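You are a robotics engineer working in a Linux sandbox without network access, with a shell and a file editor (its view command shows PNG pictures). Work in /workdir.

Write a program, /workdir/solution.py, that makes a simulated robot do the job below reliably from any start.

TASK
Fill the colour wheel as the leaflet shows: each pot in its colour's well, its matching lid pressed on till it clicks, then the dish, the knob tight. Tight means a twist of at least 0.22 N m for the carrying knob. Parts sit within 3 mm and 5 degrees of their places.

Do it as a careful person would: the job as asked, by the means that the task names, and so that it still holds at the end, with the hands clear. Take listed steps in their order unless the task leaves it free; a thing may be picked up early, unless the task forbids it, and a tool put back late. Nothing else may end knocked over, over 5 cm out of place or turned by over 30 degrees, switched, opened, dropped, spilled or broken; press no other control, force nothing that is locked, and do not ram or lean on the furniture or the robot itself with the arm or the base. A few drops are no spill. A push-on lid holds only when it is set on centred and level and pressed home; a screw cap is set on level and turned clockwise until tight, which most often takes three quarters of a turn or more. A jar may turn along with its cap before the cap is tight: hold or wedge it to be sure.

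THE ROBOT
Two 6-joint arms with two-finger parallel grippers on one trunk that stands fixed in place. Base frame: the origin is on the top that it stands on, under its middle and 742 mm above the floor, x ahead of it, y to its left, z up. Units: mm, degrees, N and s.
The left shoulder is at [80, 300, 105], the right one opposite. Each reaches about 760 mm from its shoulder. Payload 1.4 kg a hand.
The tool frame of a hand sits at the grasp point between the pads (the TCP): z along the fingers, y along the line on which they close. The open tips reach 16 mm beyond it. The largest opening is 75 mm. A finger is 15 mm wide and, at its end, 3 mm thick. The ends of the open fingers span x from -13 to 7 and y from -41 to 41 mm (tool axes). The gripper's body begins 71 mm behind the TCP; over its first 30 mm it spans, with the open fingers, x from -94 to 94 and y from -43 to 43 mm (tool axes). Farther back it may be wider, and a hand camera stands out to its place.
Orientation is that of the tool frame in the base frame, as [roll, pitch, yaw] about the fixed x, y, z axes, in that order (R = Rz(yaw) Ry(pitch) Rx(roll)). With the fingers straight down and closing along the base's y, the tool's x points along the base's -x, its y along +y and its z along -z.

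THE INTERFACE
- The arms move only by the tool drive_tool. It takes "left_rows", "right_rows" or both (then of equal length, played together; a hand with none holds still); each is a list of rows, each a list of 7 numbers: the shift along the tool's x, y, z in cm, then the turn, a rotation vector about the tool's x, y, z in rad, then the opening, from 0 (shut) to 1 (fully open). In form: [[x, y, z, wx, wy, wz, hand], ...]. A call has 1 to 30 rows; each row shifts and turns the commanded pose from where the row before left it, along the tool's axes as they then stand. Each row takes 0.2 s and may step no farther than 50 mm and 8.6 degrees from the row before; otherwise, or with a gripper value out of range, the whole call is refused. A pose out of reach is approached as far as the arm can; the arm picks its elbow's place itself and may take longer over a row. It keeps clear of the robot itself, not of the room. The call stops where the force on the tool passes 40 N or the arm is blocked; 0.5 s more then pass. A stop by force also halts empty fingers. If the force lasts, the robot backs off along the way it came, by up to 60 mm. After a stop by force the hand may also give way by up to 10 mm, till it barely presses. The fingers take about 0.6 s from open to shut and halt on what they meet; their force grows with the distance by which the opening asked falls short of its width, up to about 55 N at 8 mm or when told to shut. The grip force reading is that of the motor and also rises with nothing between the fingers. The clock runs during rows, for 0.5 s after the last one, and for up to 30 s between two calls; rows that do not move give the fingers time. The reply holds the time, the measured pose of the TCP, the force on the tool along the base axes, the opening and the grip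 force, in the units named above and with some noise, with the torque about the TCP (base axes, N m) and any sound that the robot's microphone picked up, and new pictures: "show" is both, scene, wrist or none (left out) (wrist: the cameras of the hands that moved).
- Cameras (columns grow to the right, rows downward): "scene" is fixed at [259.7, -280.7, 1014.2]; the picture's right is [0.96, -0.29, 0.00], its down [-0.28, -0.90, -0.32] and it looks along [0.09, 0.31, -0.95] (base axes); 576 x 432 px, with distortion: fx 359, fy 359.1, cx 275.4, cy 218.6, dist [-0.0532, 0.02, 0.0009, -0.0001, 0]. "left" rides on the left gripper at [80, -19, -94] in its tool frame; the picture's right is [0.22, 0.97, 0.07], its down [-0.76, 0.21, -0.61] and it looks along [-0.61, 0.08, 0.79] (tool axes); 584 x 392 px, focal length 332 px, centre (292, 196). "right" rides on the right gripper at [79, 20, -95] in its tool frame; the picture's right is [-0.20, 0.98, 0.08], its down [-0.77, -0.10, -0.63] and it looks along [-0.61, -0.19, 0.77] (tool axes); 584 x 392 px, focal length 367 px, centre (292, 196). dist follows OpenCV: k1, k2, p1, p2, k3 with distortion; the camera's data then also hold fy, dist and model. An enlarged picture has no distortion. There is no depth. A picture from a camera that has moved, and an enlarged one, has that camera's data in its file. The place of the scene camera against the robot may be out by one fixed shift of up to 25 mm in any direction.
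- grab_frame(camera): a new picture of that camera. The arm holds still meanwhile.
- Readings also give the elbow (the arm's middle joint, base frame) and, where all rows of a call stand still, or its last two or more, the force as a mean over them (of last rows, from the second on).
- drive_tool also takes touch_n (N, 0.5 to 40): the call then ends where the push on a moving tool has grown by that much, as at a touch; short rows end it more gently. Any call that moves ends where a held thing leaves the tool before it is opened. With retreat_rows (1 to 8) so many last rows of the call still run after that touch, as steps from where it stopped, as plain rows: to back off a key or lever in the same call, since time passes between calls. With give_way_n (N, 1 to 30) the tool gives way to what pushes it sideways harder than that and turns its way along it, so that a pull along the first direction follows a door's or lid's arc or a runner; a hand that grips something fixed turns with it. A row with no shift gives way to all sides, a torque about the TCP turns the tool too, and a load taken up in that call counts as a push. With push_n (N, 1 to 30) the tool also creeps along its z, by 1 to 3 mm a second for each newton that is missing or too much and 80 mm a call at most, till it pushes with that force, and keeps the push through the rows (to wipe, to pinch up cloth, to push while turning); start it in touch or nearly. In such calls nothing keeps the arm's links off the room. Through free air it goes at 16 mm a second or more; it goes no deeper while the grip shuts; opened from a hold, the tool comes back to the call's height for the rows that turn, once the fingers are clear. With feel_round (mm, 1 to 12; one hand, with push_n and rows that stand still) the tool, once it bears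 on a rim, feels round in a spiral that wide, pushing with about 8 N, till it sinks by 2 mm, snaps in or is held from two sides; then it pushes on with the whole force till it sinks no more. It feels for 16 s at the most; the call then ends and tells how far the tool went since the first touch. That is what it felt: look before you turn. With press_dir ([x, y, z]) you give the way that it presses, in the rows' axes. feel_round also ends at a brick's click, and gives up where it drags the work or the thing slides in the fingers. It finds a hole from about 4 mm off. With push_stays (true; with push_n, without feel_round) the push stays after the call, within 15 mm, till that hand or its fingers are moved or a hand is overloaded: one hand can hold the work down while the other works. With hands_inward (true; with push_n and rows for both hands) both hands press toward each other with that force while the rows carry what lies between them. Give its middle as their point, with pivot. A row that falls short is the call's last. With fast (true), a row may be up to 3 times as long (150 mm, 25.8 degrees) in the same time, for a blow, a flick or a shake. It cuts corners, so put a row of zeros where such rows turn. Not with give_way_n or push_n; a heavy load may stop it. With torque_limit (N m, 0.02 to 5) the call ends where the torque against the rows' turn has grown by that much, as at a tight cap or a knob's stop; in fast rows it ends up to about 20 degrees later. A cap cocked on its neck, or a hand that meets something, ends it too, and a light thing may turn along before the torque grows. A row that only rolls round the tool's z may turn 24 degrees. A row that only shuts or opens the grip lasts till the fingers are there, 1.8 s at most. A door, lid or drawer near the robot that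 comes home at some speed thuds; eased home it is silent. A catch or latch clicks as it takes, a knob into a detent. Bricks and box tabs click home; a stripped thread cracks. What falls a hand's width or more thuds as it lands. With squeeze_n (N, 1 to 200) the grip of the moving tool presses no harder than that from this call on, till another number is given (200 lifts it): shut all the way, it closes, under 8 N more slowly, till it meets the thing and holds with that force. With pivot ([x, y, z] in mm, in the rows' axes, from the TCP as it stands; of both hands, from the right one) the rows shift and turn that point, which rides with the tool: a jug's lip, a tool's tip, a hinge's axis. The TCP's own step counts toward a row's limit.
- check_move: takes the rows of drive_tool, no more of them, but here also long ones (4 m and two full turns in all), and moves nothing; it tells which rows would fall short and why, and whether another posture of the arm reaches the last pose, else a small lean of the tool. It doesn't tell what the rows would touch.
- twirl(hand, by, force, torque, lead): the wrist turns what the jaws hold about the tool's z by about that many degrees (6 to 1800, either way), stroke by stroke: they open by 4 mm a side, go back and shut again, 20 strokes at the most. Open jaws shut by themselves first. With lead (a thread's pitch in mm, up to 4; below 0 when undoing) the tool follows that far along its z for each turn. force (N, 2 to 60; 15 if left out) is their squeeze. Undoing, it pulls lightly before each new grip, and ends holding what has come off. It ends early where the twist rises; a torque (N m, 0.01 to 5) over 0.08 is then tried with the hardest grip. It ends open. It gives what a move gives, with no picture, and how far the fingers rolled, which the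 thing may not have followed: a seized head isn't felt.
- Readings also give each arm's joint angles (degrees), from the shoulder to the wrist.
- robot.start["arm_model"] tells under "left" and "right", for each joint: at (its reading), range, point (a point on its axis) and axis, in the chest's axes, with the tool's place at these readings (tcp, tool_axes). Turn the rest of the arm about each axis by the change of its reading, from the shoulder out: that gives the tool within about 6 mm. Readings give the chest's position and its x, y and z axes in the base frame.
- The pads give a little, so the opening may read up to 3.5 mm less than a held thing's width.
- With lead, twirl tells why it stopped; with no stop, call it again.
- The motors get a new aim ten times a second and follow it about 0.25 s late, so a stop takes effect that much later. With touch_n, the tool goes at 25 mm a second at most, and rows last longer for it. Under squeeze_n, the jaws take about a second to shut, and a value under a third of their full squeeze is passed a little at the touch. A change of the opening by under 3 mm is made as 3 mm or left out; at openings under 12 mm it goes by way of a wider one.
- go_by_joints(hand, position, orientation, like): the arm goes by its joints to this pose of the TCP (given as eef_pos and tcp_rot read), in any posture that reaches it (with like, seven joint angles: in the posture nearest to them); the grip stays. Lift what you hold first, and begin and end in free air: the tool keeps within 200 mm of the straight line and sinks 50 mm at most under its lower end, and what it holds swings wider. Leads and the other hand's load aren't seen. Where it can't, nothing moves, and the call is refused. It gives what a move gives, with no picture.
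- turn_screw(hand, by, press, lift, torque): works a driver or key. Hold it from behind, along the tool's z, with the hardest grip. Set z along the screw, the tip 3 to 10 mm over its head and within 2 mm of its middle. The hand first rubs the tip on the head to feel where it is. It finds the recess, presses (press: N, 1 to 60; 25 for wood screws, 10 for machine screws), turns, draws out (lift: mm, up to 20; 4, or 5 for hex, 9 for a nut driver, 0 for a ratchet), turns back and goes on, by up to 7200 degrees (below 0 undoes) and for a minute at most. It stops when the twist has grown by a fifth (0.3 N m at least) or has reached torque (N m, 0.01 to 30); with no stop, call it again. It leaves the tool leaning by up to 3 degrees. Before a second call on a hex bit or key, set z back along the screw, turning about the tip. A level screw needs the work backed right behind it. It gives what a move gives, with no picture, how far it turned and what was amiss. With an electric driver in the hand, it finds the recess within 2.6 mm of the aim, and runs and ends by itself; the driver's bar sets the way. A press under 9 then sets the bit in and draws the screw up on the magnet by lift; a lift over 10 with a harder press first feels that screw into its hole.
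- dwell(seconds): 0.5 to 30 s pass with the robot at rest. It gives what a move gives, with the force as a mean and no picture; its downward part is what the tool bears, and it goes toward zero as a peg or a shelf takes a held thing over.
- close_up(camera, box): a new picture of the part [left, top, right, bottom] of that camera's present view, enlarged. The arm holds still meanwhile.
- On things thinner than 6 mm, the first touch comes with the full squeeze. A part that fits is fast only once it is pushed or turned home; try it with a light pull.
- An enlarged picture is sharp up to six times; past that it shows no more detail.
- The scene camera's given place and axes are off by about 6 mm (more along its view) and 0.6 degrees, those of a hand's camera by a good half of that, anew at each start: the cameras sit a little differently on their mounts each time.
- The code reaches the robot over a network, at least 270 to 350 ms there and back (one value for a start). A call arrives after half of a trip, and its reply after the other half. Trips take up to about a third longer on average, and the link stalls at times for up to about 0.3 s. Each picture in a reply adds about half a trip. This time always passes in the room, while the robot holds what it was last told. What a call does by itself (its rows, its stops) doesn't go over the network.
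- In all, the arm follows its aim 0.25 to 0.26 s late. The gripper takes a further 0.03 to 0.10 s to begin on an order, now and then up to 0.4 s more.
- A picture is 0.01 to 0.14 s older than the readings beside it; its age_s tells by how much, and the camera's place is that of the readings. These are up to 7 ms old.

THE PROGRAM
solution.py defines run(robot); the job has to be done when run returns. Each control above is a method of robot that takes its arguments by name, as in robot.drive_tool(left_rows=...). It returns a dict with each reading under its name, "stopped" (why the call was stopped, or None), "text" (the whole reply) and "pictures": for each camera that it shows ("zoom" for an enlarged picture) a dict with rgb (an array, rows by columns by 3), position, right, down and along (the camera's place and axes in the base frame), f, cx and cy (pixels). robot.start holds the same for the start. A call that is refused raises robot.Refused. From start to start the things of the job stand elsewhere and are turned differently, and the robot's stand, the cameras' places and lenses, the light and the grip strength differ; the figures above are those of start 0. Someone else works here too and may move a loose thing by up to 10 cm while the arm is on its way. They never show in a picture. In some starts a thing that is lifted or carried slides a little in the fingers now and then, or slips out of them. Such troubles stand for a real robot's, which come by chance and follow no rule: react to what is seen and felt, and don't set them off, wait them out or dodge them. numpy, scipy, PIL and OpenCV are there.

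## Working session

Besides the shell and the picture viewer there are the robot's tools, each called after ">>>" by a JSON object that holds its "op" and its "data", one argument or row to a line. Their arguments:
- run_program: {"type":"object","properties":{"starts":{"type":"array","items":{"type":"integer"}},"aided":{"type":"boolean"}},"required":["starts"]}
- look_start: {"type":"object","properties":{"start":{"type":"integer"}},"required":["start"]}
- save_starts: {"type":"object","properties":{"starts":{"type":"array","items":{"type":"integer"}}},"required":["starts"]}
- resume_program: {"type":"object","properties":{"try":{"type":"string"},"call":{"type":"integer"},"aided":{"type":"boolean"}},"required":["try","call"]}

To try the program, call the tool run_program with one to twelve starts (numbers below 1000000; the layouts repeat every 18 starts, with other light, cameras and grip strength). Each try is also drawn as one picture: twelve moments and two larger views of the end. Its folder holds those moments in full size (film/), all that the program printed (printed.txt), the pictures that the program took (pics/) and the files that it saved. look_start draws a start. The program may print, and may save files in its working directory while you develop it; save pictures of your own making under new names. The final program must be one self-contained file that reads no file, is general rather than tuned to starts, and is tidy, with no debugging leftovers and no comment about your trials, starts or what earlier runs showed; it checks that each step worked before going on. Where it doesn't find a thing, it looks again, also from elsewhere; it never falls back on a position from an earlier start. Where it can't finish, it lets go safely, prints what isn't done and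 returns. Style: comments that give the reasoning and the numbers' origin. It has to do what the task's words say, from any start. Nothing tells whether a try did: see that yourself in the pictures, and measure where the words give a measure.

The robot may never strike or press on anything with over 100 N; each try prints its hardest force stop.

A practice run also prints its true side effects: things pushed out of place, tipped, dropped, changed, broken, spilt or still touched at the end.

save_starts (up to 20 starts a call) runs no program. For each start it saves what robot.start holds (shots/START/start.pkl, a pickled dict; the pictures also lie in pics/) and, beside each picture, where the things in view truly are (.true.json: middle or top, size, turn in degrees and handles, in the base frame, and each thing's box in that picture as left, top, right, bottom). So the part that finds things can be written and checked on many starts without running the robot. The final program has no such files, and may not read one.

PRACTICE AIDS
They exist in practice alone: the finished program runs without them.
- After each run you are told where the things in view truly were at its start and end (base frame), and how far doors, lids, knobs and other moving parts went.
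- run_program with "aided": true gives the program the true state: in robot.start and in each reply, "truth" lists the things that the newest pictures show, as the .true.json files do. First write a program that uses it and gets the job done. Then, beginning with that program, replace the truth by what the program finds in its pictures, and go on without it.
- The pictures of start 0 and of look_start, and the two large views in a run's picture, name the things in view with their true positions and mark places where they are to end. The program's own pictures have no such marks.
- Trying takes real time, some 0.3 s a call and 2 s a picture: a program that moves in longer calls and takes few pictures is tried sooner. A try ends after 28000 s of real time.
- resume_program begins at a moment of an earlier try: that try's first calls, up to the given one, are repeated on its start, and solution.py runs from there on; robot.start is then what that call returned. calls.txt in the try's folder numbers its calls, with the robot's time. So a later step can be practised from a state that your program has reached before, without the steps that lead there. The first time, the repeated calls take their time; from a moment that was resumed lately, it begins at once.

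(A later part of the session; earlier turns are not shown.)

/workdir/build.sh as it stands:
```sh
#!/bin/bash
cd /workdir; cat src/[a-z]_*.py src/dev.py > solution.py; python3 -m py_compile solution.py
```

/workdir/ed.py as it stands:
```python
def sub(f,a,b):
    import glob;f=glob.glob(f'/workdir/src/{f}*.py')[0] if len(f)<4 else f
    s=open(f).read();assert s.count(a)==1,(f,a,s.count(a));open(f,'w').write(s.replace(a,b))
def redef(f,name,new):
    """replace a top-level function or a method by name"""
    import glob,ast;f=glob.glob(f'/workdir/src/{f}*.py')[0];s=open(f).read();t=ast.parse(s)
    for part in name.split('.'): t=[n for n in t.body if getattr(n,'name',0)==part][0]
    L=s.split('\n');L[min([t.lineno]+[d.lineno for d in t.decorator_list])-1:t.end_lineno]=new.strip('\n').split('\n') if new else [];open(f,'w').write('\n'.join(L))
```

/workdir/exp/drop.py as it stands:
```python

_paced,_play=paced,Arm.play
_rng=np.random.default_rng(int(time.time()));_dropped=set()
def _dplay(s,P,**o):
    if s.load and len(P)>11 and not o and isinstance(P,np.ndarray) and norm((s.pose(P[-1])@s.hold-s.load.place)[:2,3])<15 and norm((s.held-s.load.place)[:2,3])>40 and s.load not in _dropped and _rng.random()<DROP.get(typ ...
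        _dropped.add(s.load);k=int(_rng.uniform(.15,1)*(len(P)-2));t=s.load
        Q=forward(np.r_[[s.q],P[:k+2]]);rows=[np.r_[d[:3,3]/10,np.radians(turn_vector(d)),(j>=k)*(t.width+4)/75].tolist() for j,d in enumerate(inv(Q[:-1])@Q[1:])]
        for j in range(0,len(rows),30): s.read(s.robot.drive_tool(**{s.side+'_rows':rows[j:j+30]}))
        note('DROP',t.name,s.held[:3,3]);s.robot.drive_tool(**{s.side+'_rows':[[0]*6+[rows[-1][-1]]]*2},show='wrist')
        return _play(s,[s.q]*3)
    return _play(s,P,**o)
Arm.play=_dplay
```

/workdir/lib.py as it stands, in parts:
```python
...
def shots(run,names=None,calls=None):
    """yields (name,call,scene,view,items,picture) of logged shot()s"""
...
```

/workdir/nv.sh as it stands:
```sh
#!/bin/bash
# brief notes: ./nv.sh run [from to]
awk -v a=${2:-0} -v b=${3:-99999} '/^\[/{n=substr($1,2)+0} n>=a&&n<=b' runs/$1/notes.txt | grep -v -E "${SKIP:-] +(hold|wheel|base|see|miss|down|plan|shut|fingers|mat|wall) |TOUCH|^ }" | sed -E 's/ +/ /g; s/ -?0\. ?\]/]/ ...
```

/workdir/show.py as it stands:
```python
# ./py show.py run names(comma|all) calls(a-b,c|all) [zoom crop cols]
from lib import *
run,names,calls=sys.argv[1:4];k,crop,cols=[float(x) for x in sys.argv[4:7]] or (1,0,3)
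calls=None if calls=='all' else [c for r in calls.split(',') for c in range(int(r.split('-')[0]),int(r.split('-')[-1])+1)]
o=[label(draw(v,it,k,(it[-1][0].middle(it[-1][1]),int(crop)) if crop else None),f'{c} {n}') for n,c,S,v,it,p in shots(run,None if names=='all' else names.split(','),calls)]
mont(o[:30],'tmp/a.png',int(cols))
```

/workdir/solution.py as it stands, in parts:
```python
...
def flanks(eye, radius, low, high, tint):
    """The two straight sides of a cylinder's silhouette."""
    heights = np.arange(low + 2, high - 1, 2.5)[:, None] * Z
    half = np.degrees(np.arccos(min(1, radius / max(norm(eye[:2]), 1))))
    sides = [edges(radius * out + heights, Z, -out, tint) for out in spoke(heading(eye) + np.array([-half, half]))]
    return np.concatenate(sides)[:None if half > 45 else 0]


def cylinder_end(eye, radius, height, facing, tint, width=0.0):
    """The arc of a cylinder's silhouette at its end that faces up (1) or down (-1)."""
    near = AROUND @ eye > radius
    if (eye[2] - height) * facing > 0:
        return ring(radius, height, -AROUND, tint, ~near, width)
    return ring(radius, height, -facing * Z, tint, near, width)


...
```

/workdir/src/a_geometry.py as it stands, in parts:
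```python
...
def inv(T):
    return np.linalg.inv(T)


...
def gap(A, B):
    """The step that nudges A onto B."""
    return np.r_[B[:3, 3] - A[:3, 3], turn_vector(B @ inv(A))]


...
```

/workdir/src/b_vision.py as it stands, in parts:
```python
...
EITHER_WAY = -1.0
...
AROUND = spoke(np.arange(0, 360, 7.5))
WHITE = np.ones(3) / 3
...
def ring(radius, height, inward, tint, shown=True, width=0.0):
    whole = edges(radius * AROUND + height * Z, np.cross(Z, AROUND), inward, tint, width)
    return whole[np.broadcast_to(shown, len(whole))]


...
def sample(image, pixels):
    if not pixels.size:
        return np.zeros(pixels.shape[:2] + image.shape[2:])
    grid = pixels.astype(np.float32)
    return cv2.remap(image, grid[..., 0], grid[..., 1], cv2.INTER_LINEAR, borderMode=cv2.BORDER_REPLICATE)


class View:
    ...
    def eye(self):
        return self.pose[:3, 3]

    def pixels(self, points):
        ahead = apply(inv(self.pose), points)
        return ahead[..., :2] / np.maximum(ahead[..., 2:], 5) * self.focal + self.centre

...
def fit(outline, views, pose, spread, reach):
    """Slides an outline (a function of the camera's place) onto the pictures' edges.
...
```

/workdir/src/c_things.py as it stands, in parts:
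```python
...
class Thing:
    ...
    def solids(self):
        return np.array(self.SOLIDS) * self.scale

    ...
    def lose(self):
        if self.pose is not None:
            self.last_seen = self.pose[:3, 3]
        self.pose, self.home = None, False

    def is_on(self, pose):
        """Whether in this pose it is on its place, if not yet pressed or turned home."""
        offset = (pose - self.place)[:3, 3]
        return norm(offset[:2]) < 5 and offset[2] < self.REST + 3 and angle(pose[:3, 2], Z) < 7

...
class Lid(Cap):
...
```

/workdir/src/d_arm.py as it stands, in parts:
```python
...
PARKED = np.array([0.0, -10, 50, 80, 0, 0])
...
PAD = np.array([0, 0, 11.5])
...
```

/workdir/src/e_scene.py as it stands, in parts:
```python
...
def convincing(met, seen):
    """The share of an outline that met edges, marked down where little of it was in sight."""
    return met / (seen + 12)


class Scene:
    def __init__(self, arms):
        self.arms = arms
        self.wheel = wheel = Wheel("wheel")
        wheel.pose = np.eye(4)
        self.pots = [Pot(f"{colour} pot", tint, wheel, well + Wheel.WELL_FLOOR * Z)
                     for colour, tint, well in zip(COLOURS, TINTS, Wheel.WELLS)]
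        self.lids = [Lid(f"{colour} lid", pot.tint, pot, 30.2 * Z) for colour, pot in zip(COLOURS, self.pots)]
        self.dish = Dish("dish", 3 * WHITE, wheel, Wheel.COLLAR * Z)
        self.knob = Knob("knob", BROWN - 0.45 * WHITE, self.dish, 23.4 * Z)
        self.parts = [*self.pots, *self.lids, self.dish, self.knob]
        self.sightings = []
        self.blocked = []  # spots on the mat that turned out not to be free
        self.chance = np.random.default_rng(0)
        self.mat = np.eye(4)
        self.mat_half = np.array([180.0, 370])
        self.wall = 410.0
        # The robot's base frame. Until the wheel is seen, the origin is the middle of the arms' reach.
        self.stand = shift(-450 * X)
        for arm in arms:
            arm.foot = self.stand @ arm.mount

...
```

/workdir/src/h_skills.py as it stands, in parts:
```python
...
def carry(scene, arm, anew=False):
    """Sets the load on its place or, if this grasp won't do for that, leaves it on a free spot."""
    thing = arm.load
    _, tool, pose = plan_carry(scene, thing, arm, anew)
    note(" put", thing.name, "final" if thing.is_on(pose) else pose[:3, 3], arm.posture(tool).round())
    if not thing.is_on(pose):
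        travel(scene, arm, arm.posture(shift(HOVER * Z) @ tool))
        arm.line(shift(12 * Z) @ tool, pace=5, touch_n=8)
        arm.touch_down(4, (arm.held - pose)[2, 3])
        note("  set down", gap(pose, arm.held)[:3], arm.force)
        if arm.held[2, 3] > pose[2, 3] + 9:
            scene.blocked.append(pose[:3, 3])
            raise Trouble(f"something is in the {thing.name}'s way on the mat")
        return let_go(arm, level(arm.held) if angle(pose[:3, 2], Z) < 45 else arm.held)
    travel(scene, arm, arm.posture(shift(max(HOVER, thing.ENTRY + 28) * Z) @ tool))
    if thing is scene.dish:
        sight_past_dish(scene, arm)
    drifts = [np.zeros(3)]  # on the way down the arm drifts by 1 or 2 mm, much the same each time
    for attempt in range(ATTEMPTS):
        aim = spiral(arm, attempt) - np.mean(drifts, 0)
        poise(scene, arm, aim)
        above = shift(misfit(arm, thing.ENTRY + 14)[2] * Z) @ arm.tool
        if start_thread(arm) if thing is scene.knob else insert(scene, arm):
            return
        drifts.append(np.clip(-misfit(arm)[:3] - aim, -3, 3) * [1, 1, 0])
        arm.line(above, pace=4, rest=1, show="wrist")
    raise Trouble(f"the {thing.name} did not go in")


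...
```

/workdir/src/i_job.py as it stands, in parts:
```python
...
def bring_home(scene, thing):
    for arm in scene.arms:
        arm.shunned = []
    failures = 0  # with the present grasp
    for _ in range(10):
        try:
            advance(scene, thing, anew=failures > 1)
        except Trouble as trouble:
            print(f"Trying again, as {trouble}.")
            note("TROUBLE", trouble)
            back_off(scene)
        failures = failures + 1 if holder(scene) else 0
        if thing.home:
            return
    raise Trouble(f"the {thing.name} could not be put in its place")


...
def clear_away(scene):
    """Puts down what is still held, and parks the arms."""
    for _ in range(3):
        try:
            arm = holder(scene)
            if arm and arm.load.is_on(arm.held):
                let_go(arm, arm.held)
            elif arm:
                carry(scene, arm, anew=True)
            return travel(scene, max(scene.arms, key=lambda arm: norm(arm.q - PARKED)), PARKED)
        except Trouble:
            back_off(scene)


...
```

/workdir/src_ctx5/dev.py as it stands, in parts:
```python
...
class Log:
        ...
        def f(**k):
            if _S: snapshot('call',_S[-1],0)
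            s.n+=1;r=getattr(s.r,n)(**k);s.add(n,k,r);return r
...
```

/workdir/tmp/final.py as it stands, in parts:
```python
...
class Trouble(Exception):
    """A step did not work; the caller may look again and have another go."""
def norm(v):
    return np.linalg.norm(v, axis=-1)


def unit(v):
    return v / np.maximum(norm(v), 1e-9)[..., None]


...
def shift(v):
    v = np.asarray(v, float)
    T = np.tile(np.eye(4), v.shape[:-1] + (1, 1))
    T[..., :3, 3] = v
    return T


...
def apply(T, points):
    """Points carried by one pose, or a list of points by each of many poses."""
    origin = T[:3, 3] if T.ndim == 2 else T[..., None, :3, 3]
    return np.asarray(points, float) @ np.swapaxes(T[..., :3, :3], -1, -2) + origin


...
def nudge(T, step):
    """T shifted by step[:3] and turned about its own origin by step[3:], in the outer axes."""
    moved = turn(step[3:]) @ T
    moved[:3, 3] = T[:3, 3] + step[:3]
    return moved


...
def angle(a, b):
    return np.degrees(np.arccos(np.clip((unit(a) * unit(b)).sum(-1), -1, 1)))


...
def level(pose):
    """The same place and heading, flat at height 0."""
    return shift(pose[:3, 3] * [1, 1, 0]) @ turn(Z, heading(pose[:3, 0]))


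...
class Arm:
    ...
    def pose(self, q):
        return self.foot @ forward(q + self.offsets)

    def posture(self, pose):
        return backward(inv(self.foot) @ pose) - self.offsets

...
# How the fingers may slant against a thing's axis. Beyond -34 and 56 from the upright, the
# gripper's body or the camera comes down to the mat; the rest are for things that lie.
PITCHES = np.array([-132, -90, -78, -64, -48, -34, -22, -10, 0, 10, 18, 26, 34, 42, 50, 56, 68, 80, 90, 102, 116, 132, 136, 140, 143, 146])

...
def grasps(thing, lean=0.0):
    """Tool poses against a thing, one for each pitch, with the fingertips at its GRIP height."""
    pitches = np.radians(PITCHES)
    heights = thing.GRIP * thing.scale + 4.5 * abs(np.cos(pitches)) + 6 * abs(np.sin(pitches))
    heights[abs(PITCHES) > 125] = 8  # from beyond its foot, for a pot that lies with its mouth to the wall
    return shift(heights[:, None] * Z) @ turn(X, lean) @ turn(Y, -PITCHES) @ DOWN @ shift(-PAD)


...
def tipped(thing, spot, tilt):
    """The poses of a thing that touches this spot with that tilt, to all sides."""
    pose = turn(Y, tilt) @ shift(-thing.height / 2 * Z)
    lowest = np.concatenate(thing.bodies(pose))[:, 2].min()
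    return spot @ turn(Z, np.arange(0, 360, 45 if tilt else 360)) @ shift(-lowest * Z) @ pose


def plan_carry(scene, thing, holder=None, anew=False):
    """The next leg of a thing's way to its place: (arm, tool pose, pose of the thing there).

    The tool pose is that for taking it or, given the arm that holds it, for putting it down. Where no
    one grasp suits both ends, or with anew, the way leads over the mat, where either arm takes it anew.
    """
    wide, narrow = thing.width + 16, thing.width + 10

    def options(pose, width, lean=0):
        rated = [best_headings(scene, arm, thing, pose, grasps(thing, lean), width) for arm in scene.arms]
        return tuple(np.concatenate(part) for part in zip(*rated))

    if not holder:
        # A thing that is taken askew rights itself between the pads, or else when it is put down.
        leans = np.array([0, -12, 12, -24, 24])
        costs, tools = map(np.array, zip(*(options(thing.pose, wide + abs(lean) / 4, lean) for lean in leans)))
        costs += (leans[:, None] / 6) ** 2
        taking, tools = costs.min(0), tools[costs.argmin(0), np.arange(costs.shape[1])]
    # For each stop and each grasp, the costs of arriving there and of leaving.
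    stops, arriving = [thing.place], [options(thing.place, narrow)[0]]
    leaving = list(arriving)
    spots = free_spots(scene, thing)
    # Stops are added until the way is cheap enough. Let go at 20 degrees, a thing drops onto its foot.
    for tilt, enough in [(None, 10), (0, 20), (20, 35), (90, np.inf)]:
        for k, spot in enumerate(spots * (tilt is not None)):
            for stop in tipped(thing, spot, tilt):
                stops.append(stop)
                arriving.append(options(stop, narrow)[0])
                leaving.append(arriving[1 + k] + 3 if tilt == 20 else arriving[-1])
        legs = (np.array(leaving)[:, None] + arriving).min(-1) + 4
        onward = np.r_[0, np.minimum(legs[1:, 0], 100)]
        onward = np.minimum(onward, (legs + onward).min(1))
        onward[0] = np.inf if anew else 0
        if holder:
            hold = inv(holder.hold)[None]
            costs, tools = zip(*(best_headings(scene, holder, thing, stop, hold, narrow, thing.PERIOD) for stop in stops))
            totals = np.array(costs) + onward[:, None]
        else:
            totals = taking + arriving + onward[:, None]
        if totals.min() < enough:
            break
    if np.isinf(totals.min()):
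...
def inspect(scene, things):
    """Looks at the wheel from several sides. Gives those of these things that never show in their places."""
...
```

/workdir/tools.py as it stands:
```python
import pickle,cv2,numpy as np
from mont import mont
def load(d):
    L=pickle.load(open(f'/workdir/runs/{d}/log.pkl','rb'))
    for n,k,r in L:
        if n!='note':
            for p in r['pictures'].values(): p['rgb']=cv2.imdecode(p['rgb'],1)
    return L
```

View /workdir/tmp/a.png

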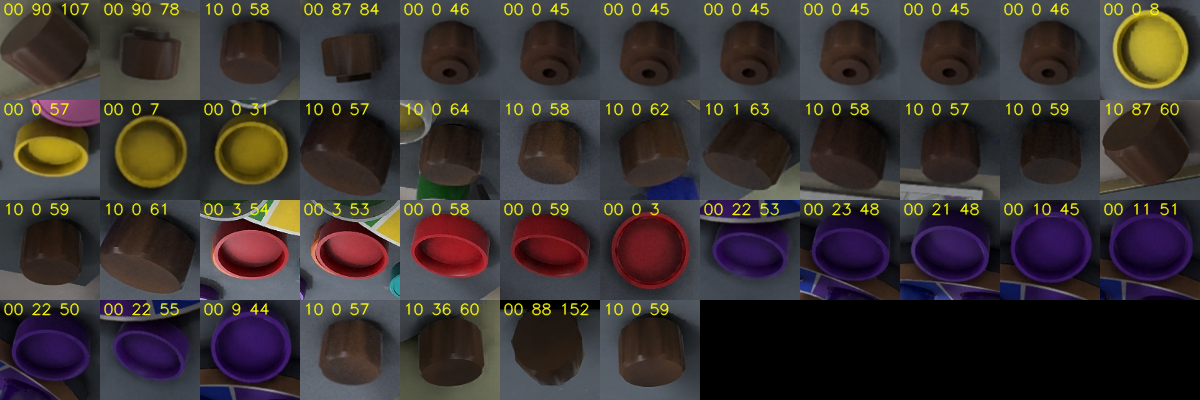

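```bash
cd /workdir && ./py - <<'EOF'
from ed import *
sub('f_','''# gripper's body or the camera comes down to the mat; the rest are for things that lie.
PITCHES = np.array([-132, -90, -78, -64, -48, -34, -22, -10, 0, 10, 18, 26, 34, 42, 50, 56, 68, 80, 90, 102, 116, 132, 136, 140, 143, 146])''',
'''# gripper's body or the camera comes down to the mat; the rest are for things that have toppled.
PITCHES = np.array([-176, -162, -146, -132, -90, -78, -64, -48, -34, -22, -10, 0, 10, 18, 26, 34, 42, 50, 56,
                    68, 80, 90, 102, 116, 132, 136, 140, 143, 146, 166])''')
sub('f_','''    heights = thing.GRIP * thing.scale + 4.5 * abs(np.cos(pitches)) + 6 * abs(np.sin(pitches))
    heights[abs(PITCHES) > 125] = 8  # from beyond its foot, for a pot that lies with its mouth to the wall
''','''    tips = 4.5 * abs(np.cos(pitches)) + 6 * abs(np.sin(pitches))  # how far they reach past the PAD
    # From beyond its foot, as for a pot that lies with its mouth to the wall, 8 mm of it are enough.
    by_foot = np.minimum(thing.solids[0, 1] + 8, thing.height - 2 - tips)
    heights = np.where(abs(PITCHES) > 125, by_foot, thing.GRIP * thing.scale + tips)
''')
sub('f_','45 if tilt else 360','45 if tilt % 180 else 360')
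sub('f_','(20, 35), (90, np.inf)]','(20, 35), (90, 45), (180, np.inf)]')
sub('f_','''        onward = np.r_[0, np.minimum(legs[1:, 0], 100)]
        onward = np.minimum(onward, (legs + onward).min(1))
''','''        onward = np.r_[0, np.minimum(legs[1:, 0], 100)]
        for _ in range(2):
            onward = np.minimum(onward, (legs + onward).min(1))
''')
sub('f_','''    wide, narrow = thing.width + 16, thing.width + 10
''','''    wide, narrow = thing.width + 16, thing.width + 10
    anew = anew or (thing.fallen and isinstance(thing, Cap))  # where it fell, its way up is easily misread
''')
sub('h_','''    raise Trouble(f"the {thing.name} did not go in")''','''    carry(scene, arm, anew=True)
    if thing.base is not scene.wheel and inspect(scene, [thing.base]):
        thing.base.lose()
    raise Trouble(f"the {thing.name} did not go in")''')
sub('e_','''        wheel.pose = np.eye(4)
''','''        wheel.pose, wheel.home = np.eye(4), True
''')
sub('i_','''    for _ in range(10):
        try:
''','''    for _ in range(18):
        if not thing.base.home:
            bring_home(scene, thing.base)
        try:
''')
EOF
grep -n "\.home" src/*.py; cat > tmp/s75.py <<'EOF'
from lib import *
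for run,c,nm in(('049_start199',644,'purple lid'),('049_start198',361,'red lid'),('049_start198',575,'red lid')):
    S=[x for x in shots(run,['hover'],[c])][0][2];t=S.by[nm];print('==',run,c,t.fallen)
    for a in S.arms: a.shunned=[]
    for leg in range(6):
        t0=time.time();a,tool,stop=plan_carry(S,t)
        print('   ',a.side,'tilt',angle(t.pose[:3,2],Z).round(),'pitch',(angle(tool[:3,0],Z)-90).round(),end=' ')
        a.q=a.posture(tool);a.load=t;a.hold=inv(tool)@t.pose;t.pose=None
        _n=note;note=lambda *a:None
        _,tool,stop=plan_carry(S,t,a);note=_n;print('->',stop[:3,3].round(),angle(stop[:3,2],Z).round(),'pitch',(angle(tool[:3,0],Z)-90).round(),round(time.time()-t0))
        a.load=None;a.q=PARKED;t.pose=level(stop) if angle(stop[:3,2],Z)<45 else stop;t.fallen=False
        if t.is_on(stop): break
EOF
./py tmp/s75.py
```

```text
src/c_things.py:27:        self.home = False
src/c_things.py:59:        self.pose, self.home = None, False
src/e_scene.py:28:        wheel.pose, wheel.home = np.eye(4), True
src/e_scene.py:97:        for thing in [self.wheel] + [part for part in self.parts if part.home]:
src/e_scene.py:308:            if thing.home or norm(thing.middle() - view.eye) > 250:
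src/g_survey.py:96:    together = [scene.wheel] + [part for part in scene.parts if part.home]
src/g_survey.py:158:    loose = [part for part in scene.parts if not part.home]
src/h_skills.py:306:    thing.home = True
src/i_job.py:32:            thing.home = True
src/i_job.py:55:        if not thing.base.home:
src/i_job.py:64:        if thing.home:
src/i_job.py:105:        print(f"Stopped, as {trouble}. Not done: {', '.join(part.name for part in scene.parts if not part.home)}.")
== 049_start199 644 True
  plan purple lid  cost 30.82 direct inf stops 181
    left tilt 159.0 pitch 24.0   plan purple lid held cost 29.08 direct inf stops 181
-> [-139.  150.   13.] 180.0 pitch 4.0 29
  plan purple lid  cost 22.8 direct inf stops 171
    left tilt 180.0 pitch -37.0   plan purple lid held cost 16.79 direct inf stops 171
-> [-144. -226.   22.] 90.0 pitch 52.0 27
  plan purple lid  cost 9.62 direct 9.62 stops 1
    right tilt 90.0 pitch -33.0   plan purple lid held cost 5.37 direct 5.37 stops 1
-> [ 1. 86. 48.] 0.0 pitch 56.0 1
== 049_start198 361 True
  plan red lid  cost 33.7 direct inf stops 171
    right tilt 177.0 pitch 51.0   plan red lid held cost 28.23 direct inf stops 171
-> [ -80. -321.   22.] 90.0 pitch -42.0 21
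  plan red lid  cost 18.46 direct 49.03 stops 91
    right tilt 90.0 pitch -22.0   plan red lid held cost 15.36 direct inf stops 91
-> [-142. -136.    7.] 20.0 pitch 48.0 13
  plan red lid  cost 5.68 direct 5.68 stops 1
    left tilt 0.0 pitch 34.0   plan red lid held cost 3.12 direct 3.12 stops 1
-> [83. -3. 46.] 0.0 pitch 34.0 1
== 049_start198 575 False
  plan red lid  cost 29.81 direct inf stops 171
    left tilt 180.0 pitch -40.0   plan red lid held cost 22.83 direct inf stops 171
-> [-140.  172.   22.] 90.0 pitch 46.0 21
  plan red lid  cost 14.42 direct 14.42 stops 11
    left tilt 90.0 pitch -32.0   plan red lid held cost 6.65 direct 6.65 stops 1
-> [ 89. -10.  46.] 0.0 pitch 56.0 1
```

```bash
cd /workdir && for k in lid pot; do ./py tmp/s64.py $k 044 045 047 048 049 | sed -E 's/.* p(-?[0-9]+) .* n ([0-9]+) .*/\1 \2/' | awk '{b=int(($1+44)/8)*8-40; n[b]++; s[b]+=$2; if($2>5)l[b]=l[b]" "$2} END{for(b in n) print b,n[b],s[b]/n[b],l[b]}' | sort -n; echo; done; SKIP=XXX ./nv.sh 049_start199 280 440 | grep -E "take|put|peck|TROUB|base" | cut -c1-100 | head -50
```

```text
-32 1 28  28
-8 1 6  6
0 7 6  28
8 33 1.81818  11
16 50 3.28  6 9 10 6 9 6 7 6 7 28 8
24 37 2.35135  18 9 19
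32 34 5.76471  18 56 56 28
40 31 1.51613 
48 8 4.5  26

-40 1 1 
-32 4 1 
0 4 1 
8 29 1.17241 
16 37 1.62162  8
24 47 1.10638 
32 39 1.05128 
40 32 1.125 
48 14 1.28571 
56 1 1 

[284 809s] take red lid right [ 5. -1. 133. 14. 1. 2.] pitch 34.35 lean 0.0 tilt 0.39
[290 820s] put red lid final [24. 37. 72. 39. 3. 3.]
[292 827s] base [-1.3 -0.2 0.7 -0.2 -0.1] 0.61
[297 838s] peck [ 2.9 -0.1 0.9 0.6] seen 2.0 [-2. -0.6 4.1]
[306 860s] take orange lid right [-35. -27. 151. 51. 12. -27.] pitch 0.52 lean 0.0 tilt 17.78
[314 874s] put orange lid final [ 12. 41. 64. 73. 8. -104.]
[317 884s] base [-0.6 -0.5 -0.6 -0.4 0.2] 0.65
[321 893s] peck [ -1.1 0.9 7.8 4.6 -13. ] seen 5.69 [1.2 0.2 4.7]
[325 903s] peck [ 2. -0.2 4.8 0.1 1.4] seen 12.56 [ 1.4 -0.9 3.6]
[330 914s] peck [ 1.7 0.8 9.8 -0.8 -0.4] seen 21.46 [-0.6 -1. 4. ]
[334 923s] peck [ 1.7 0.2 9.1 0.3 -2. ] seen 18.71 [-1.2 -2.2 4.7]
[338 932s] peck [ 0.2 0.3 9.3 -1. -0.2] seen 10.64 [-1.9 -1.5 3.5]
[341 940s] peck [ 2.5 0.1 8.6 0.5 -1.1] seen 24.9 [ 3.2 -2.2 4.4]
[346 951s] peck [ 2. 1. 9.1 -1.2 -1.1] seen 23.32 [-0.2 -1. 4.5]
[350 960s] peck [ 0.6 -0.4 8.4 0.1 -2.3] seen 12.04 [-1.8 -2.5 4.4]
[354 970s] peck [ 2.3 2.2 5.9 -0.8 -0.2] seen 24.14 [ 0.1 -1.1 3.4]
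[357 978s] peck [ 1.5 -0.7 8.3 0.6 -1. ] seen 19.7 [-0.8 -2.2 4. ]
[361 987s] peck [ 3.6 1.8 10.5 15. -7. ] seen 37.36 [ 1.7 -1.5 3.5]
[367 1000s] peck [-3.1 1.2 11.2 0.4 0.5] seen -0.55 [-0.2 -6. 5.2]
[371 1010s] peck [-1.2 0.2 14. 0.6 -0.7] seen 9.75 [-1.8 -5.4 5.4]
[376 1021s] peck [ 8.5 -5.2 23.3 0.4 -2.8] seen 49.87 [-1.1 -7.1 7. ]
[381 1032s] peck [-0.8 2.3 8.7 1.2 2.4] seen 5.11 [-0.1 -3.5 4.3]
[387 1046s] peck [ 0.8 -3.4 20. -5.8 -13.1] seen 22.23 [-1. -0.2 5.3]
[393 1060s] peck [ 1. -1.6 14.7 0.8 -0.5] seen 21.42 [1.7 1. 5.6]
[399 1071s] peck [ 0.8 0.8 7.6 2.4 -1.6] seen 12.75 [ 0.5 -2.7 4.2]
[403 1081s] peck [ 1.9 0.1 14.5 -1.2 -1.4] seen 27.1 [ 1. -1.5 4.1]
[406 1088s] peck [ 0.9 1.7 7.5 0.4 -0.2] seen 14.26 [ 0.3 -2.4 3.6]
[411 1098s] peck [-0.2 -0.7 13.7 0.2 -0.3] seen 12.18 [-1.2 -3. 4.7]
[416 1109s] peck [ 2.3 -0.8 13.6 0.1 -0.2] seen 30.91 [ 4.5 -1.6 5. ]
[421 1120s] peck [-1.5 -0.4 13.1 -0.3 -1.2] seen 2.66 [-1.5 -1. 4.4]
[424 1127s] peck [ 0.8 -1. 12.8 1.4 0.1] seen 19.99 [ 1. -3. 4.5]
[429 1138s] peck [ 1.2 1.7 6.2 1.8 -1.5] seen 14.19 [-0.3 -0.6 4. ]
[434 1149s] peck [-0.8 -0.1 11.5 12.9 8.1] seen 5.92 [-0.7 -1.4 4.4]
[440 1163s] peck [ 3.8 1.6 15.5 0.2 -3.4] seen 24.36 [0.2 0.3 4.4]
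```

```bash
cd /workdir && SKIP=XXX ./nv.sh 049_start199 312 335 | grep -E "hold" | cut -c1-100;  SKIP=XXX ./nv.sh 049_start199 441 470 | grep -E "take|put|peck|TROUB|base" | cut -c1-100; ./py show.py 049_start199 hold 314-334 2 170 5; for k in lid; do ./py tmp/s64.py $k 044 047 048 049 | awk '{for(i=1;i<NF;i++) if($i=="n" && $(i+1)>7) print}' | cut -c1-60; done
```

```text
[314 874s] hold [-0.4 0.7 -0.4 0. -0.] 0 [0.54, 0.36, 0.37, 0.34, 0.35]
[317 884s] hold [ 0.7 -0.2 -0.7 -0. -0.2] 0 [0.6, 0.52, 0.5, 0.42, 0.53]
[318 886s] hold [ 0.3 0.1 -0.5 -0. -0.1] 0 [0.52, 0.44, 0.44, 0.37, 0.43]
[319 888s] hold [ 0. -0.1 -0. -0.1 -0.] 0 [0.48, 0.41, 0.41, 0.44, 0.41]
[320 890s] hold [ 0.1 0.1 -0.1 -0. -0.1] 0 [0.57, 0.47, 0.47, 0.46, 0.46]
[321 893s] hold [ -1.7 -0.1 1.3 -0.2 -15.2 0.1] 3 [0.46, 0.39, 0.37, 0.47, 0.43]
[322 896s] hold [-0.3 -0.1 0.1 -0. -0.] 0 [0.49, 0.4, 0.42, 0.4, 0.4]
[323 898s] hold [-0.3 0.1 0.2 -0. 0.] 0 [0.51, 0.44, 0.44, 0.43, 0.41]
[324 899s] hold [-0.2 -0.1 0.1 -0. 0.] 0 [0.44, 0.39, 0.39, 0.43, 0.34]
[325 903s] hold [-0.2 -0. -0.2 -0. 0.] 0 [0.43, 0.27, 0.37, 0.37, 0.36]
[326 905s] hold [ 1.1 0.8 -1.7 1. -8.9 0.5] 3 [0.44, 0.38, 0.38, 0.47, 0.41]
[327 907s] hold [-0. -0.1 -0.1 0.1 -0.1] 0 [0.52, 0.43, 0.43, 0.42, 0.34]
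[328 909s] hold [ 0.1 0.1 -0.1 0.1 -0.1] 0 [0.5, 0.45, 0.45, 0.45, 0.33]
[329 911s] hold [ 0. 0. -0.1 0.1 -0.] 0 [0.48, 0.4, 0.4, 0.4, 0.31]
[330 914s] hold [-0.1 -0.1 0.2 0. -0.] 0 [0.5, 0.43, 0.42, 0.42, 0.36]
[331 916s] hold [-0. 0.1 -0.1 0.1 -0.] 0 [0.57, 0.47, 0.48, 0.45, 0.38]
[332 918s] hold [ 0.1 0. -0.2 0.1 -0.] 0 [0.5, 0.42, 0.43, 0.42, 0.33]
[333 920s] hold [-0. -0. 0. 0.1 -0.] 0 [0.5, 0.43, 0.42, 0.45, 0.39]
[334 923s] hold [-0. -0. 0. 0. -0.] 0 [0.5, 0.42, 0.42, 0.42, 0.31]
[335 925s] hold [ 0. 0.1 -0.2 0.1 -0.] 0 [0.48, 0.38, 0.38, 0.4, 0.33]
[444 1172s] peck [ 1.2 -0.7 15.5 -0.8 -0.2] seen 18.63 [-2.1 0.7 4.4]
[445 1174s] TROUBLE the orange lid did not go in
[446 1176s] put orange lid [-121.4 149.8 7.5] [ 69. 48. 73. 52. -39. 102.]
[458 1221s] take orange lid right [52. 41. 73. 41. -2. -3.] pitch 26.07 lean 0.0 tilt 0.16
[464 1232s] put orange lid final [19. 34. 73. 52. 7. 17.]
[467 1242s] base [-0.3 0.8 -1.2 0.7 0.3] 0.81
[470 1250s] peck [ 1.8 0.3 7.6 -0.8 0.2] seen 8.57 [-0.7 -0.4 3.1]
185 364 blu r p26 [43 57 60] n 18 in [1.9 0.1 0.7 2.1] from 
187 342 tea l p10 [21 92 59] n 11 in [ 1.4 -0.4  0.1  1.6] f
192 242 red l p14 [33 76 49] n 9 in [ 0.5 -0.5  2.6  2.8] fr
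192 335 gre l p18 [30 78 61] n 10 in [-5.9  0.3  6.6  0.9] f
186 240 red l p17 [36 68 56] n 9 in [1.9 0.8 1.8 3.5] from [
198 373 red l p23 [45 52 62] n 19 in [1.  3.3 8.8 9.6] from 
198 476 red l p33 [33 76 35] n 18 in [-1.6 -1.2 10.7  9.6] f
198 595 red l p-30 [ 25 100   7] n 28 in [-1.1  2.1  5.1  5.
199 306 ora r p0 [41 64 73] n 28 in [ 1.2 -0.7 15.5 18.6] fr
199 704 pur r p16 [35 78 33] n 28 in [3.2 4.  7.1 7.6] from 
202 401 yel l p18 [27 83 53] n 8 in [ 1.5 -0.9  0.5  1.6] fr
206 310 ora r p47 [35 74 36] n 26 in [-4.8 -1.5 19.5 20.5] f
206 451 ora r p34 [ 20 111  -6] n 56 in [ 5.7  3.1 15.2 14.5
206 734 ora r p34 [32 78 36] n 56 in [-1.2  0.8 12.8 12.4] f
206 1006 ora r p34 [32 79 35] n 28 in [ 4.3  0.8 12.4 13.8] 
```

View /workdir/tmp/a.png

```text
The path /workdir/tmp/a.png does not exist. Please provide a valid path.
```

```bash
cd /workdir && ./py show.py 049_start199 hold 314-327,334,350,361 2 150 5
```

```text
(no output)
```

View /workdir/tmp/a.png

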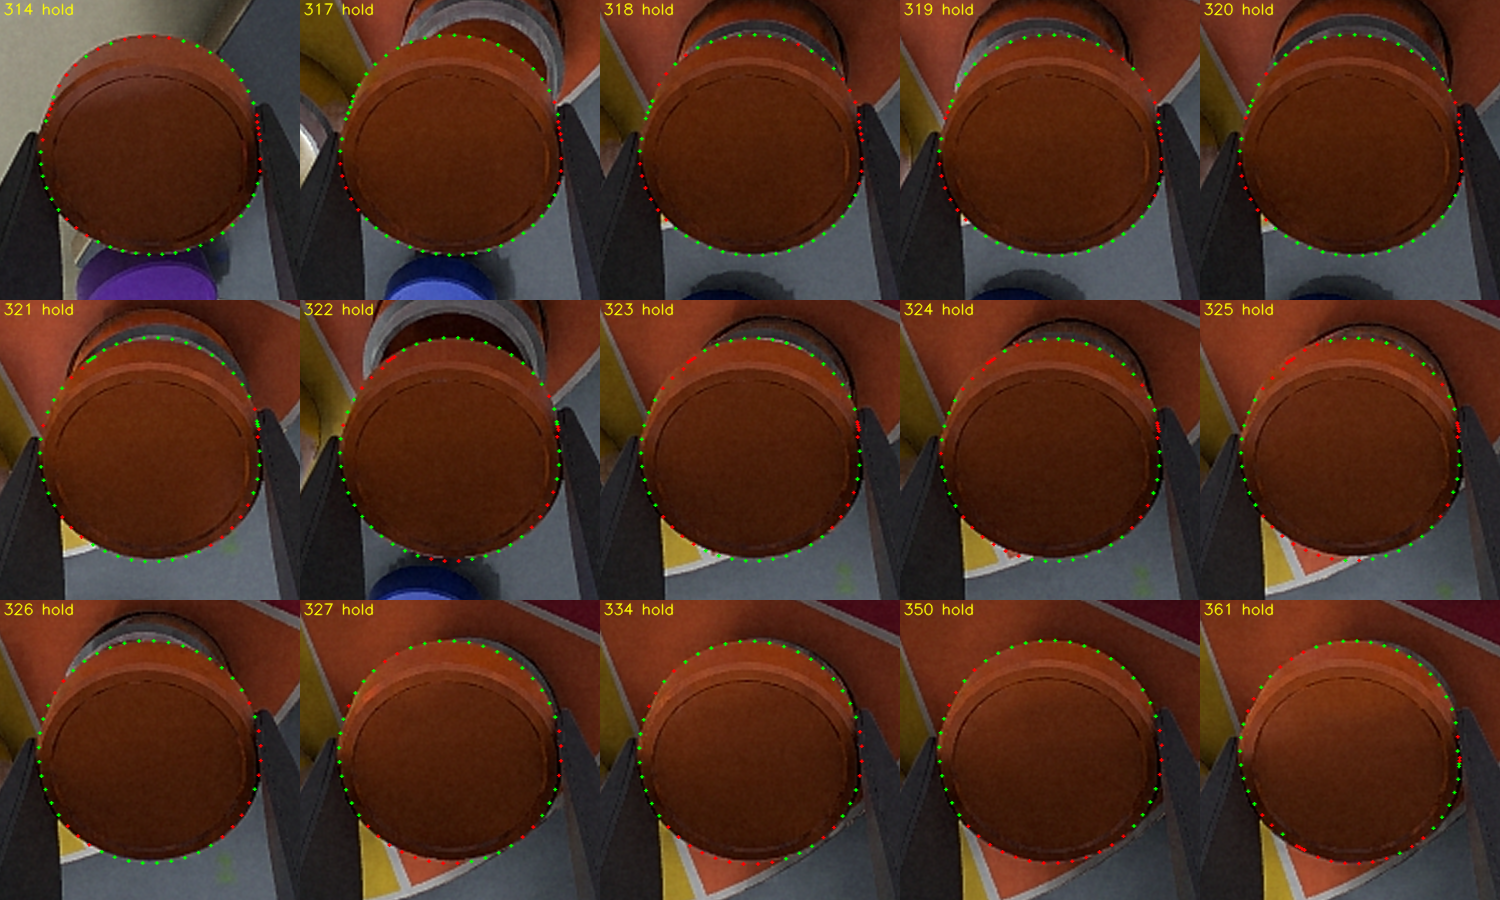

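```bash
cd /workdir && cat > tmp/s76.py <<'EOF'
from lib import *
D=[]
for run in [d.split('/')[-1] for d in sorted(glob.glob('runs/04[7-9]_*'))]:
    prev=None;cnt=0
    for n,c,S,v,it,p in shots(run,['hold']):
        t,T=it[0]
        if not isinstance(t,Lid) or (run[-3:],t.name[:3]) in(('198','red'),('199','pur'),('206','ora')): prev=None;continue
        cnt=cnt+1 if prev and prev[0]==t.name else 0
        if 0<cnt<12:
            v.rgb=v.rgb.round().clip(0,255).astype('u1');v.clear=v.clear.astype('u1');a=v.arm;del v.arm
            if c%3==0 or norm(gap(prev[1],T)[3:])>4: D.append((run,c,t.name,t.tint,t.scale,v,prev[1],T))
            v.arm=a
        prev=(t.name,v.arm.hold);del v.arm
pickle.dump(D,open('tmp/holds.pkl','wb'));print(len(D))
R=np.arange(14,22,.2);P=[]
for run,c,n,tint,sc,v,H0,T in D:
    if angle(T[:3,2],v.eye-T[:3,3])<56:
        x=sample(v.rgb.astype('f4'),v.pixels(apply(T,sc*(R[:,None,None]*AROUND+12.6*Z))))@WHITE;P.append(x.mean(1)-x[:5].mean())
print(np.c_[R,np.mean(P,0)].T)
EOF
./py tmp/s76.py
```

```text
341
[[14.   14.2  14.4  14.6  14.8  15.   15.2  15.4  15.6  15.8  16.   16.2  16.4  16.6  16.8  17.   17.2  17.4  17.6  17.8  18.   18.2  18.4  18.6  18.8  19.   19.2  19.4  19.6  19.8  20.
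  20.2  20.4  20.6  20.8  21.   21.2  21.4  21.6  21.8 ]
 [ 0.13  0.07  0.01 -0.06 -0.14 -0.25 -0.38 -0.53 -0.72 -0.95 -1.23 -1.57 -1.96 -2.39 -2.85 -3.32 -3.72 -3.99 -4.13 -4.11 -3.85 -3.22 -2.47 -2.03 -1.81 -1.54 -1.11 -0.37  0.85  2.68  5.07
   7.62  9.35  9.9   9.8   9.71  9.62  9.32  8.78  8.  ]]
```

```bash
cd /workdir && cat > tmp/s77.py <<'EOF'
from lib import *
D=pickle.load(open('tmp/holds.pkl','rb'));old=Lid.sketch
V={'old':lambda s,e:[], 'groove':lambda s,e:[ring(17.9,12.6,AROUND,WHITE,width=.8)],
 'cham':lambda s,e:[ring(20.0,12.6,-AROUND,WHITE,AROUND@e>25,EITHER_WAY)],
 'ridge':lambda s,e:[ring(20.7,12,unit(Z-AROUND),-WHITE,AROUND@e>25,1.8)]}
for name in sys.argv[1:]:
    Lid.sketch=lambda s,e:old(s,e)+V[name](s,e);res=[]
    for run,c,n,tint,sc,v,H0,T in D:
        t=Lid(n,tint);t.scale=sc;w=copy.copy(v);w.rgb=v.rgb.astype('f4');w.clear=v.clear.astype('f4')
        g=shift(-H0[1,3]*Y)@H0
        fits=[fit(t.outline,[w],g,[0.7,0.3,0.7,0.3,0.4,0.3],3)]+[fit(t.outline,[w],nudge(g,np.r_[0,0,0,p*Y]),[4,0.7,4,2,8,2],r) for p,r in((0,3),(0,10),(-12,8),(12,8))]
        m=np.array([convincing(*f[1:]) for f in fits]);k=1+m[1:].argmax()
        res.append((angle(H0[:3,2],v.eye-H0[:3,3]),gap(g,fits[k][0])[4],m[0],m[k],int(run[-3:]),c))
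    r=np.array(res);print(name)
    for lo,hi in((0,45),(45,55),(55,65),(65,100)):
        s=r[(r[:,0]>lo)&(r[:,0]<=hi)];print(lo,len(s),np.percentile(abs(s[:,1]),[50,75,90]),np.median(s[:,1:4],0))
    print([(int(x[4]),int(x[5]),int(x[0]),int(x[1]),round(float(x[3]-x[2]),2)) for x in r if x[3]>x[2]+.1 and abs(x[1])>4])
EOF
(./py tmp/s77.py old groove > tmp/o1 &  ./py tmp/s77.py cham ridge > tmp/o2; wait); cat tmp/o1 tmp/o2
```

```text
old
0 32 [ 2.23  7.45 14.14] [-0.75  0.49  0.55]
45 121 [0.63 1.36 3.74] [-0.32  0.59  0.63]
55 57 [0.34 0.68 1.05] [-0.25  0.65  0.67]
65 131 [0.27 0.68 2.68] [-0.01  0.63  0.65]
[(180, 293, 45, 23, 0.49), (180, 330, 67, 9, 0.42), (180, 349, 67, 10, 0.49), (189, 416, 42, -26, 0.15), (189, 430, 18, 23, 0.35), (195, 280, 74, 8, 0.13), (190, 281, 53, 23, 0.59), (190, 283, 75, -4, 0.26), (190, 465, 45, 23, 0.65), (191, 359, 32, -5, 0.18), (194, 447, 53, -4, 0.24), (194, 451, 49, -8, 0.18), (194, 495, 46, 14, 0.5), (197, 370, 43, 8, 0.19), (197, 372, 51, -7, 0.15), (197, 395, 74, -4, 0.15), (197, 427, 48, 6, 0.47), (200, 365, 7, 39, 0.15), (200, 435, 52, -5, 0.15), (199, 321, 28, -14, 0.13), (199, 324, 14, -12, 0.11), (199, 326, 14, -7, 0.11), (208, 259, 52, 23, 0.66), (208, 335, 60, 6, 0.23), (208, 336, 60, 6, 0.47), (208, 441, 45, 23, 0.69), (211, 495, 76, -8, 0.49), (211, 501, 68, 5, 0.1), (211, 502, 68, 6, 0.13)]
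groove
0 32 [ 2.85  4.36 13.18] [-2.31  0.43  0.51]
45 121 [2.51 3.47 5.99] [-2.48  0.49  0.53]
55 57 [1.25 1.73 2.18] [-1.22  0.56  0.6 ]
65 131 [0.61 1.43 3.72] [-0.    0.55  0.57]
[(180, 293, 45, 21, 0.37), (180, 330, 67, 8, 0.28), (180, 349, 67, 10, 0.51), (180, 465, 67, -4, 0.1), (181, 330, 43, -5, 0.13), (181, 369, 50, -6, 0.22), (189, 416, 42, -27, 0.38), (189, 430, 18, 20, 0.27), (195, 280, 74, 9, 0.17), (190, 281, 53, 22, 0.39), (190, 465, 45, 23, 0.41), (191, 359, 32, -7, 0.2), (194, 495, 46, 14, 0.47), (197, 372, 51, -7, 0.28), (197, 393, 74, -6, 0.1), (197, 427, 48, 5, 0.31), (203, 300, 44, -4, 0.12), (199, 327, 7, 19, 0.33), (208, 259, 52, 22, 0.37), (208, 335, 60, 6, 0.21), (208, 336, 60, 6, 0.43), (208, 441, 45, 24, 0.36), (211, 495, 76, -8, 0.34), (211, 501, 68, 4, 0.11), (211, 502, 68, 5, 0.14), (211, 503, 68, 4, 0.13)]
cham
0 32 [ 4.31  6.32 12.92] [-2.7   0.49  0.57]
45 121 [0.57 1.21 6.03] [-0.38  0.64  0.66]
55 57 [0.33 0.68 1.91] [-0.14  0.67  0.67]
65 131 [0.21 0.54 3.51] [0.07 0.66 0.68]
[(180, 293, 45, 24, 0.56), (180, 330, 67, 9, 0.44), (180, 349, 67, 11, 0.56), (189, 416, 42, -22, 0.25), (189, 430, 18, 24, 0.41), (195, 280, 74, 11, 0.28), (190, 281, 53, 23, 0.66), (190, 283, 75, -4, 0.19), (190, 465, 45, 23, 0.55), (191, 357, 28, -5, 0.17), (191, 359, 32, -6, 0.17), (194, 451, 49, -12, 0.21), (194, 459, 39, 6, 0.13), (194, 495, 46, 15, 0.53), (197, 370, 43, 6, 0.32), (197, 396, 74, 24, 0.23), (197, 427, 48, 7, 0.47), (199, 326, 14, 11, 0.17), (208, 259, 52, 23, 0.7), (208, 335, 60, 5, 0.26), (208, 336, 60, 6, 0.41), (208, 441, 45, 24, 0.62), (211, 495, 76, -8, 0.52)]
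ridge
0 32 [ 1.83  4.23 12.48] [0.02 0.5  0.57]
45 121 [0.38 0.93 3.01] [0.03 0.62 0.63]
55 57 [0.32 0.53 1.14] [0.1  0.64 0.65]
65 131 [ 0.46  3.32 12.73] [0.33 0.53 0.55]
[(180, 293, 45, 23, 0.3), (180, 330, 67, 11, 0.38), (180, 349, 67, 10, 0.34), (186, 438, 74, 29, 0.19), (188, 405, 72, 33, 0.12), (188, 408, 71, 34, 0.11), (189, 416, 42, -30, 0.21), (189, 430, 18, 25, 0.5), (195, 280, 74, 8, 0.13), (190, 281, 53, 23, 0.37), (190, 283, 75, 30, 0.21), (190, 465, 45, 23, 0.44), (194, 451, 49, -6, 0.27), (194, 459, 39, 8, 0.24), (194, 495, 46, 14, 0.38), (197, 369, 43, 4, 0.15), (197, 370, 43, 7, 0.34), (197, 395, 74, 28, 0.18), (197, 427, 48, 6, 0.4), (199, 324, 14, -12, 0.16), (199, 326, 14, -7, 0.16), (202, 384, 82, 12, 0.11), (208, 259, 52, 25, 0.32), (208, 335, 60, 6, 0.17), (208, 336, 60, 6, 0.41), (208, 441, 45, 24, 0.47), (211, 495, 76, -6, 0.21), (211, 502, 68, 8, 0.13), (211, 504, 68, 28, 0.16)]
```

```bash
cd /workdir && ./py - <<'EOF'
from ed import *
redef('c_','Lid.sketch','''
    def sketch(self, eye):
        parts = [cylinder_end(eye, 21.5, -0.1, -1, self.tint), flanks(eye, 21.3, 0, 11.8, self.tint),
                 cylinder_end(eye, 20.8, 12.3, 1, self.tint)]
        if norm(eye) < 140 and angle(eye, Z) < 58:
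            # From above, its silhouette hardly tells its tilt; in the hand, the bright line of its bevel does.
            parts.append(ring(20.7, 12, unit(Z - AROUND), -WHITE, AROUND @ eye > 25, 1.8))
        return parts
''')
EOF
./py - <<'EOF'
from lib import *
D=pickle.load(open('tmp/holds.pkl','rb'));print(np.percentile([norm(v.eye-T[:3,3]) for *_,v,H,T in D],[0,50,100]))
EOF
./build.sh && cat exp/drop.py >> solution.py && echo "DROP={'Pot':.05,'Lid':.4,'Dish':0,'Knob':.5}" >> solution.py && python3 -m py_compile solution.py
```

```text
[127.95 142.89 155.59]
```

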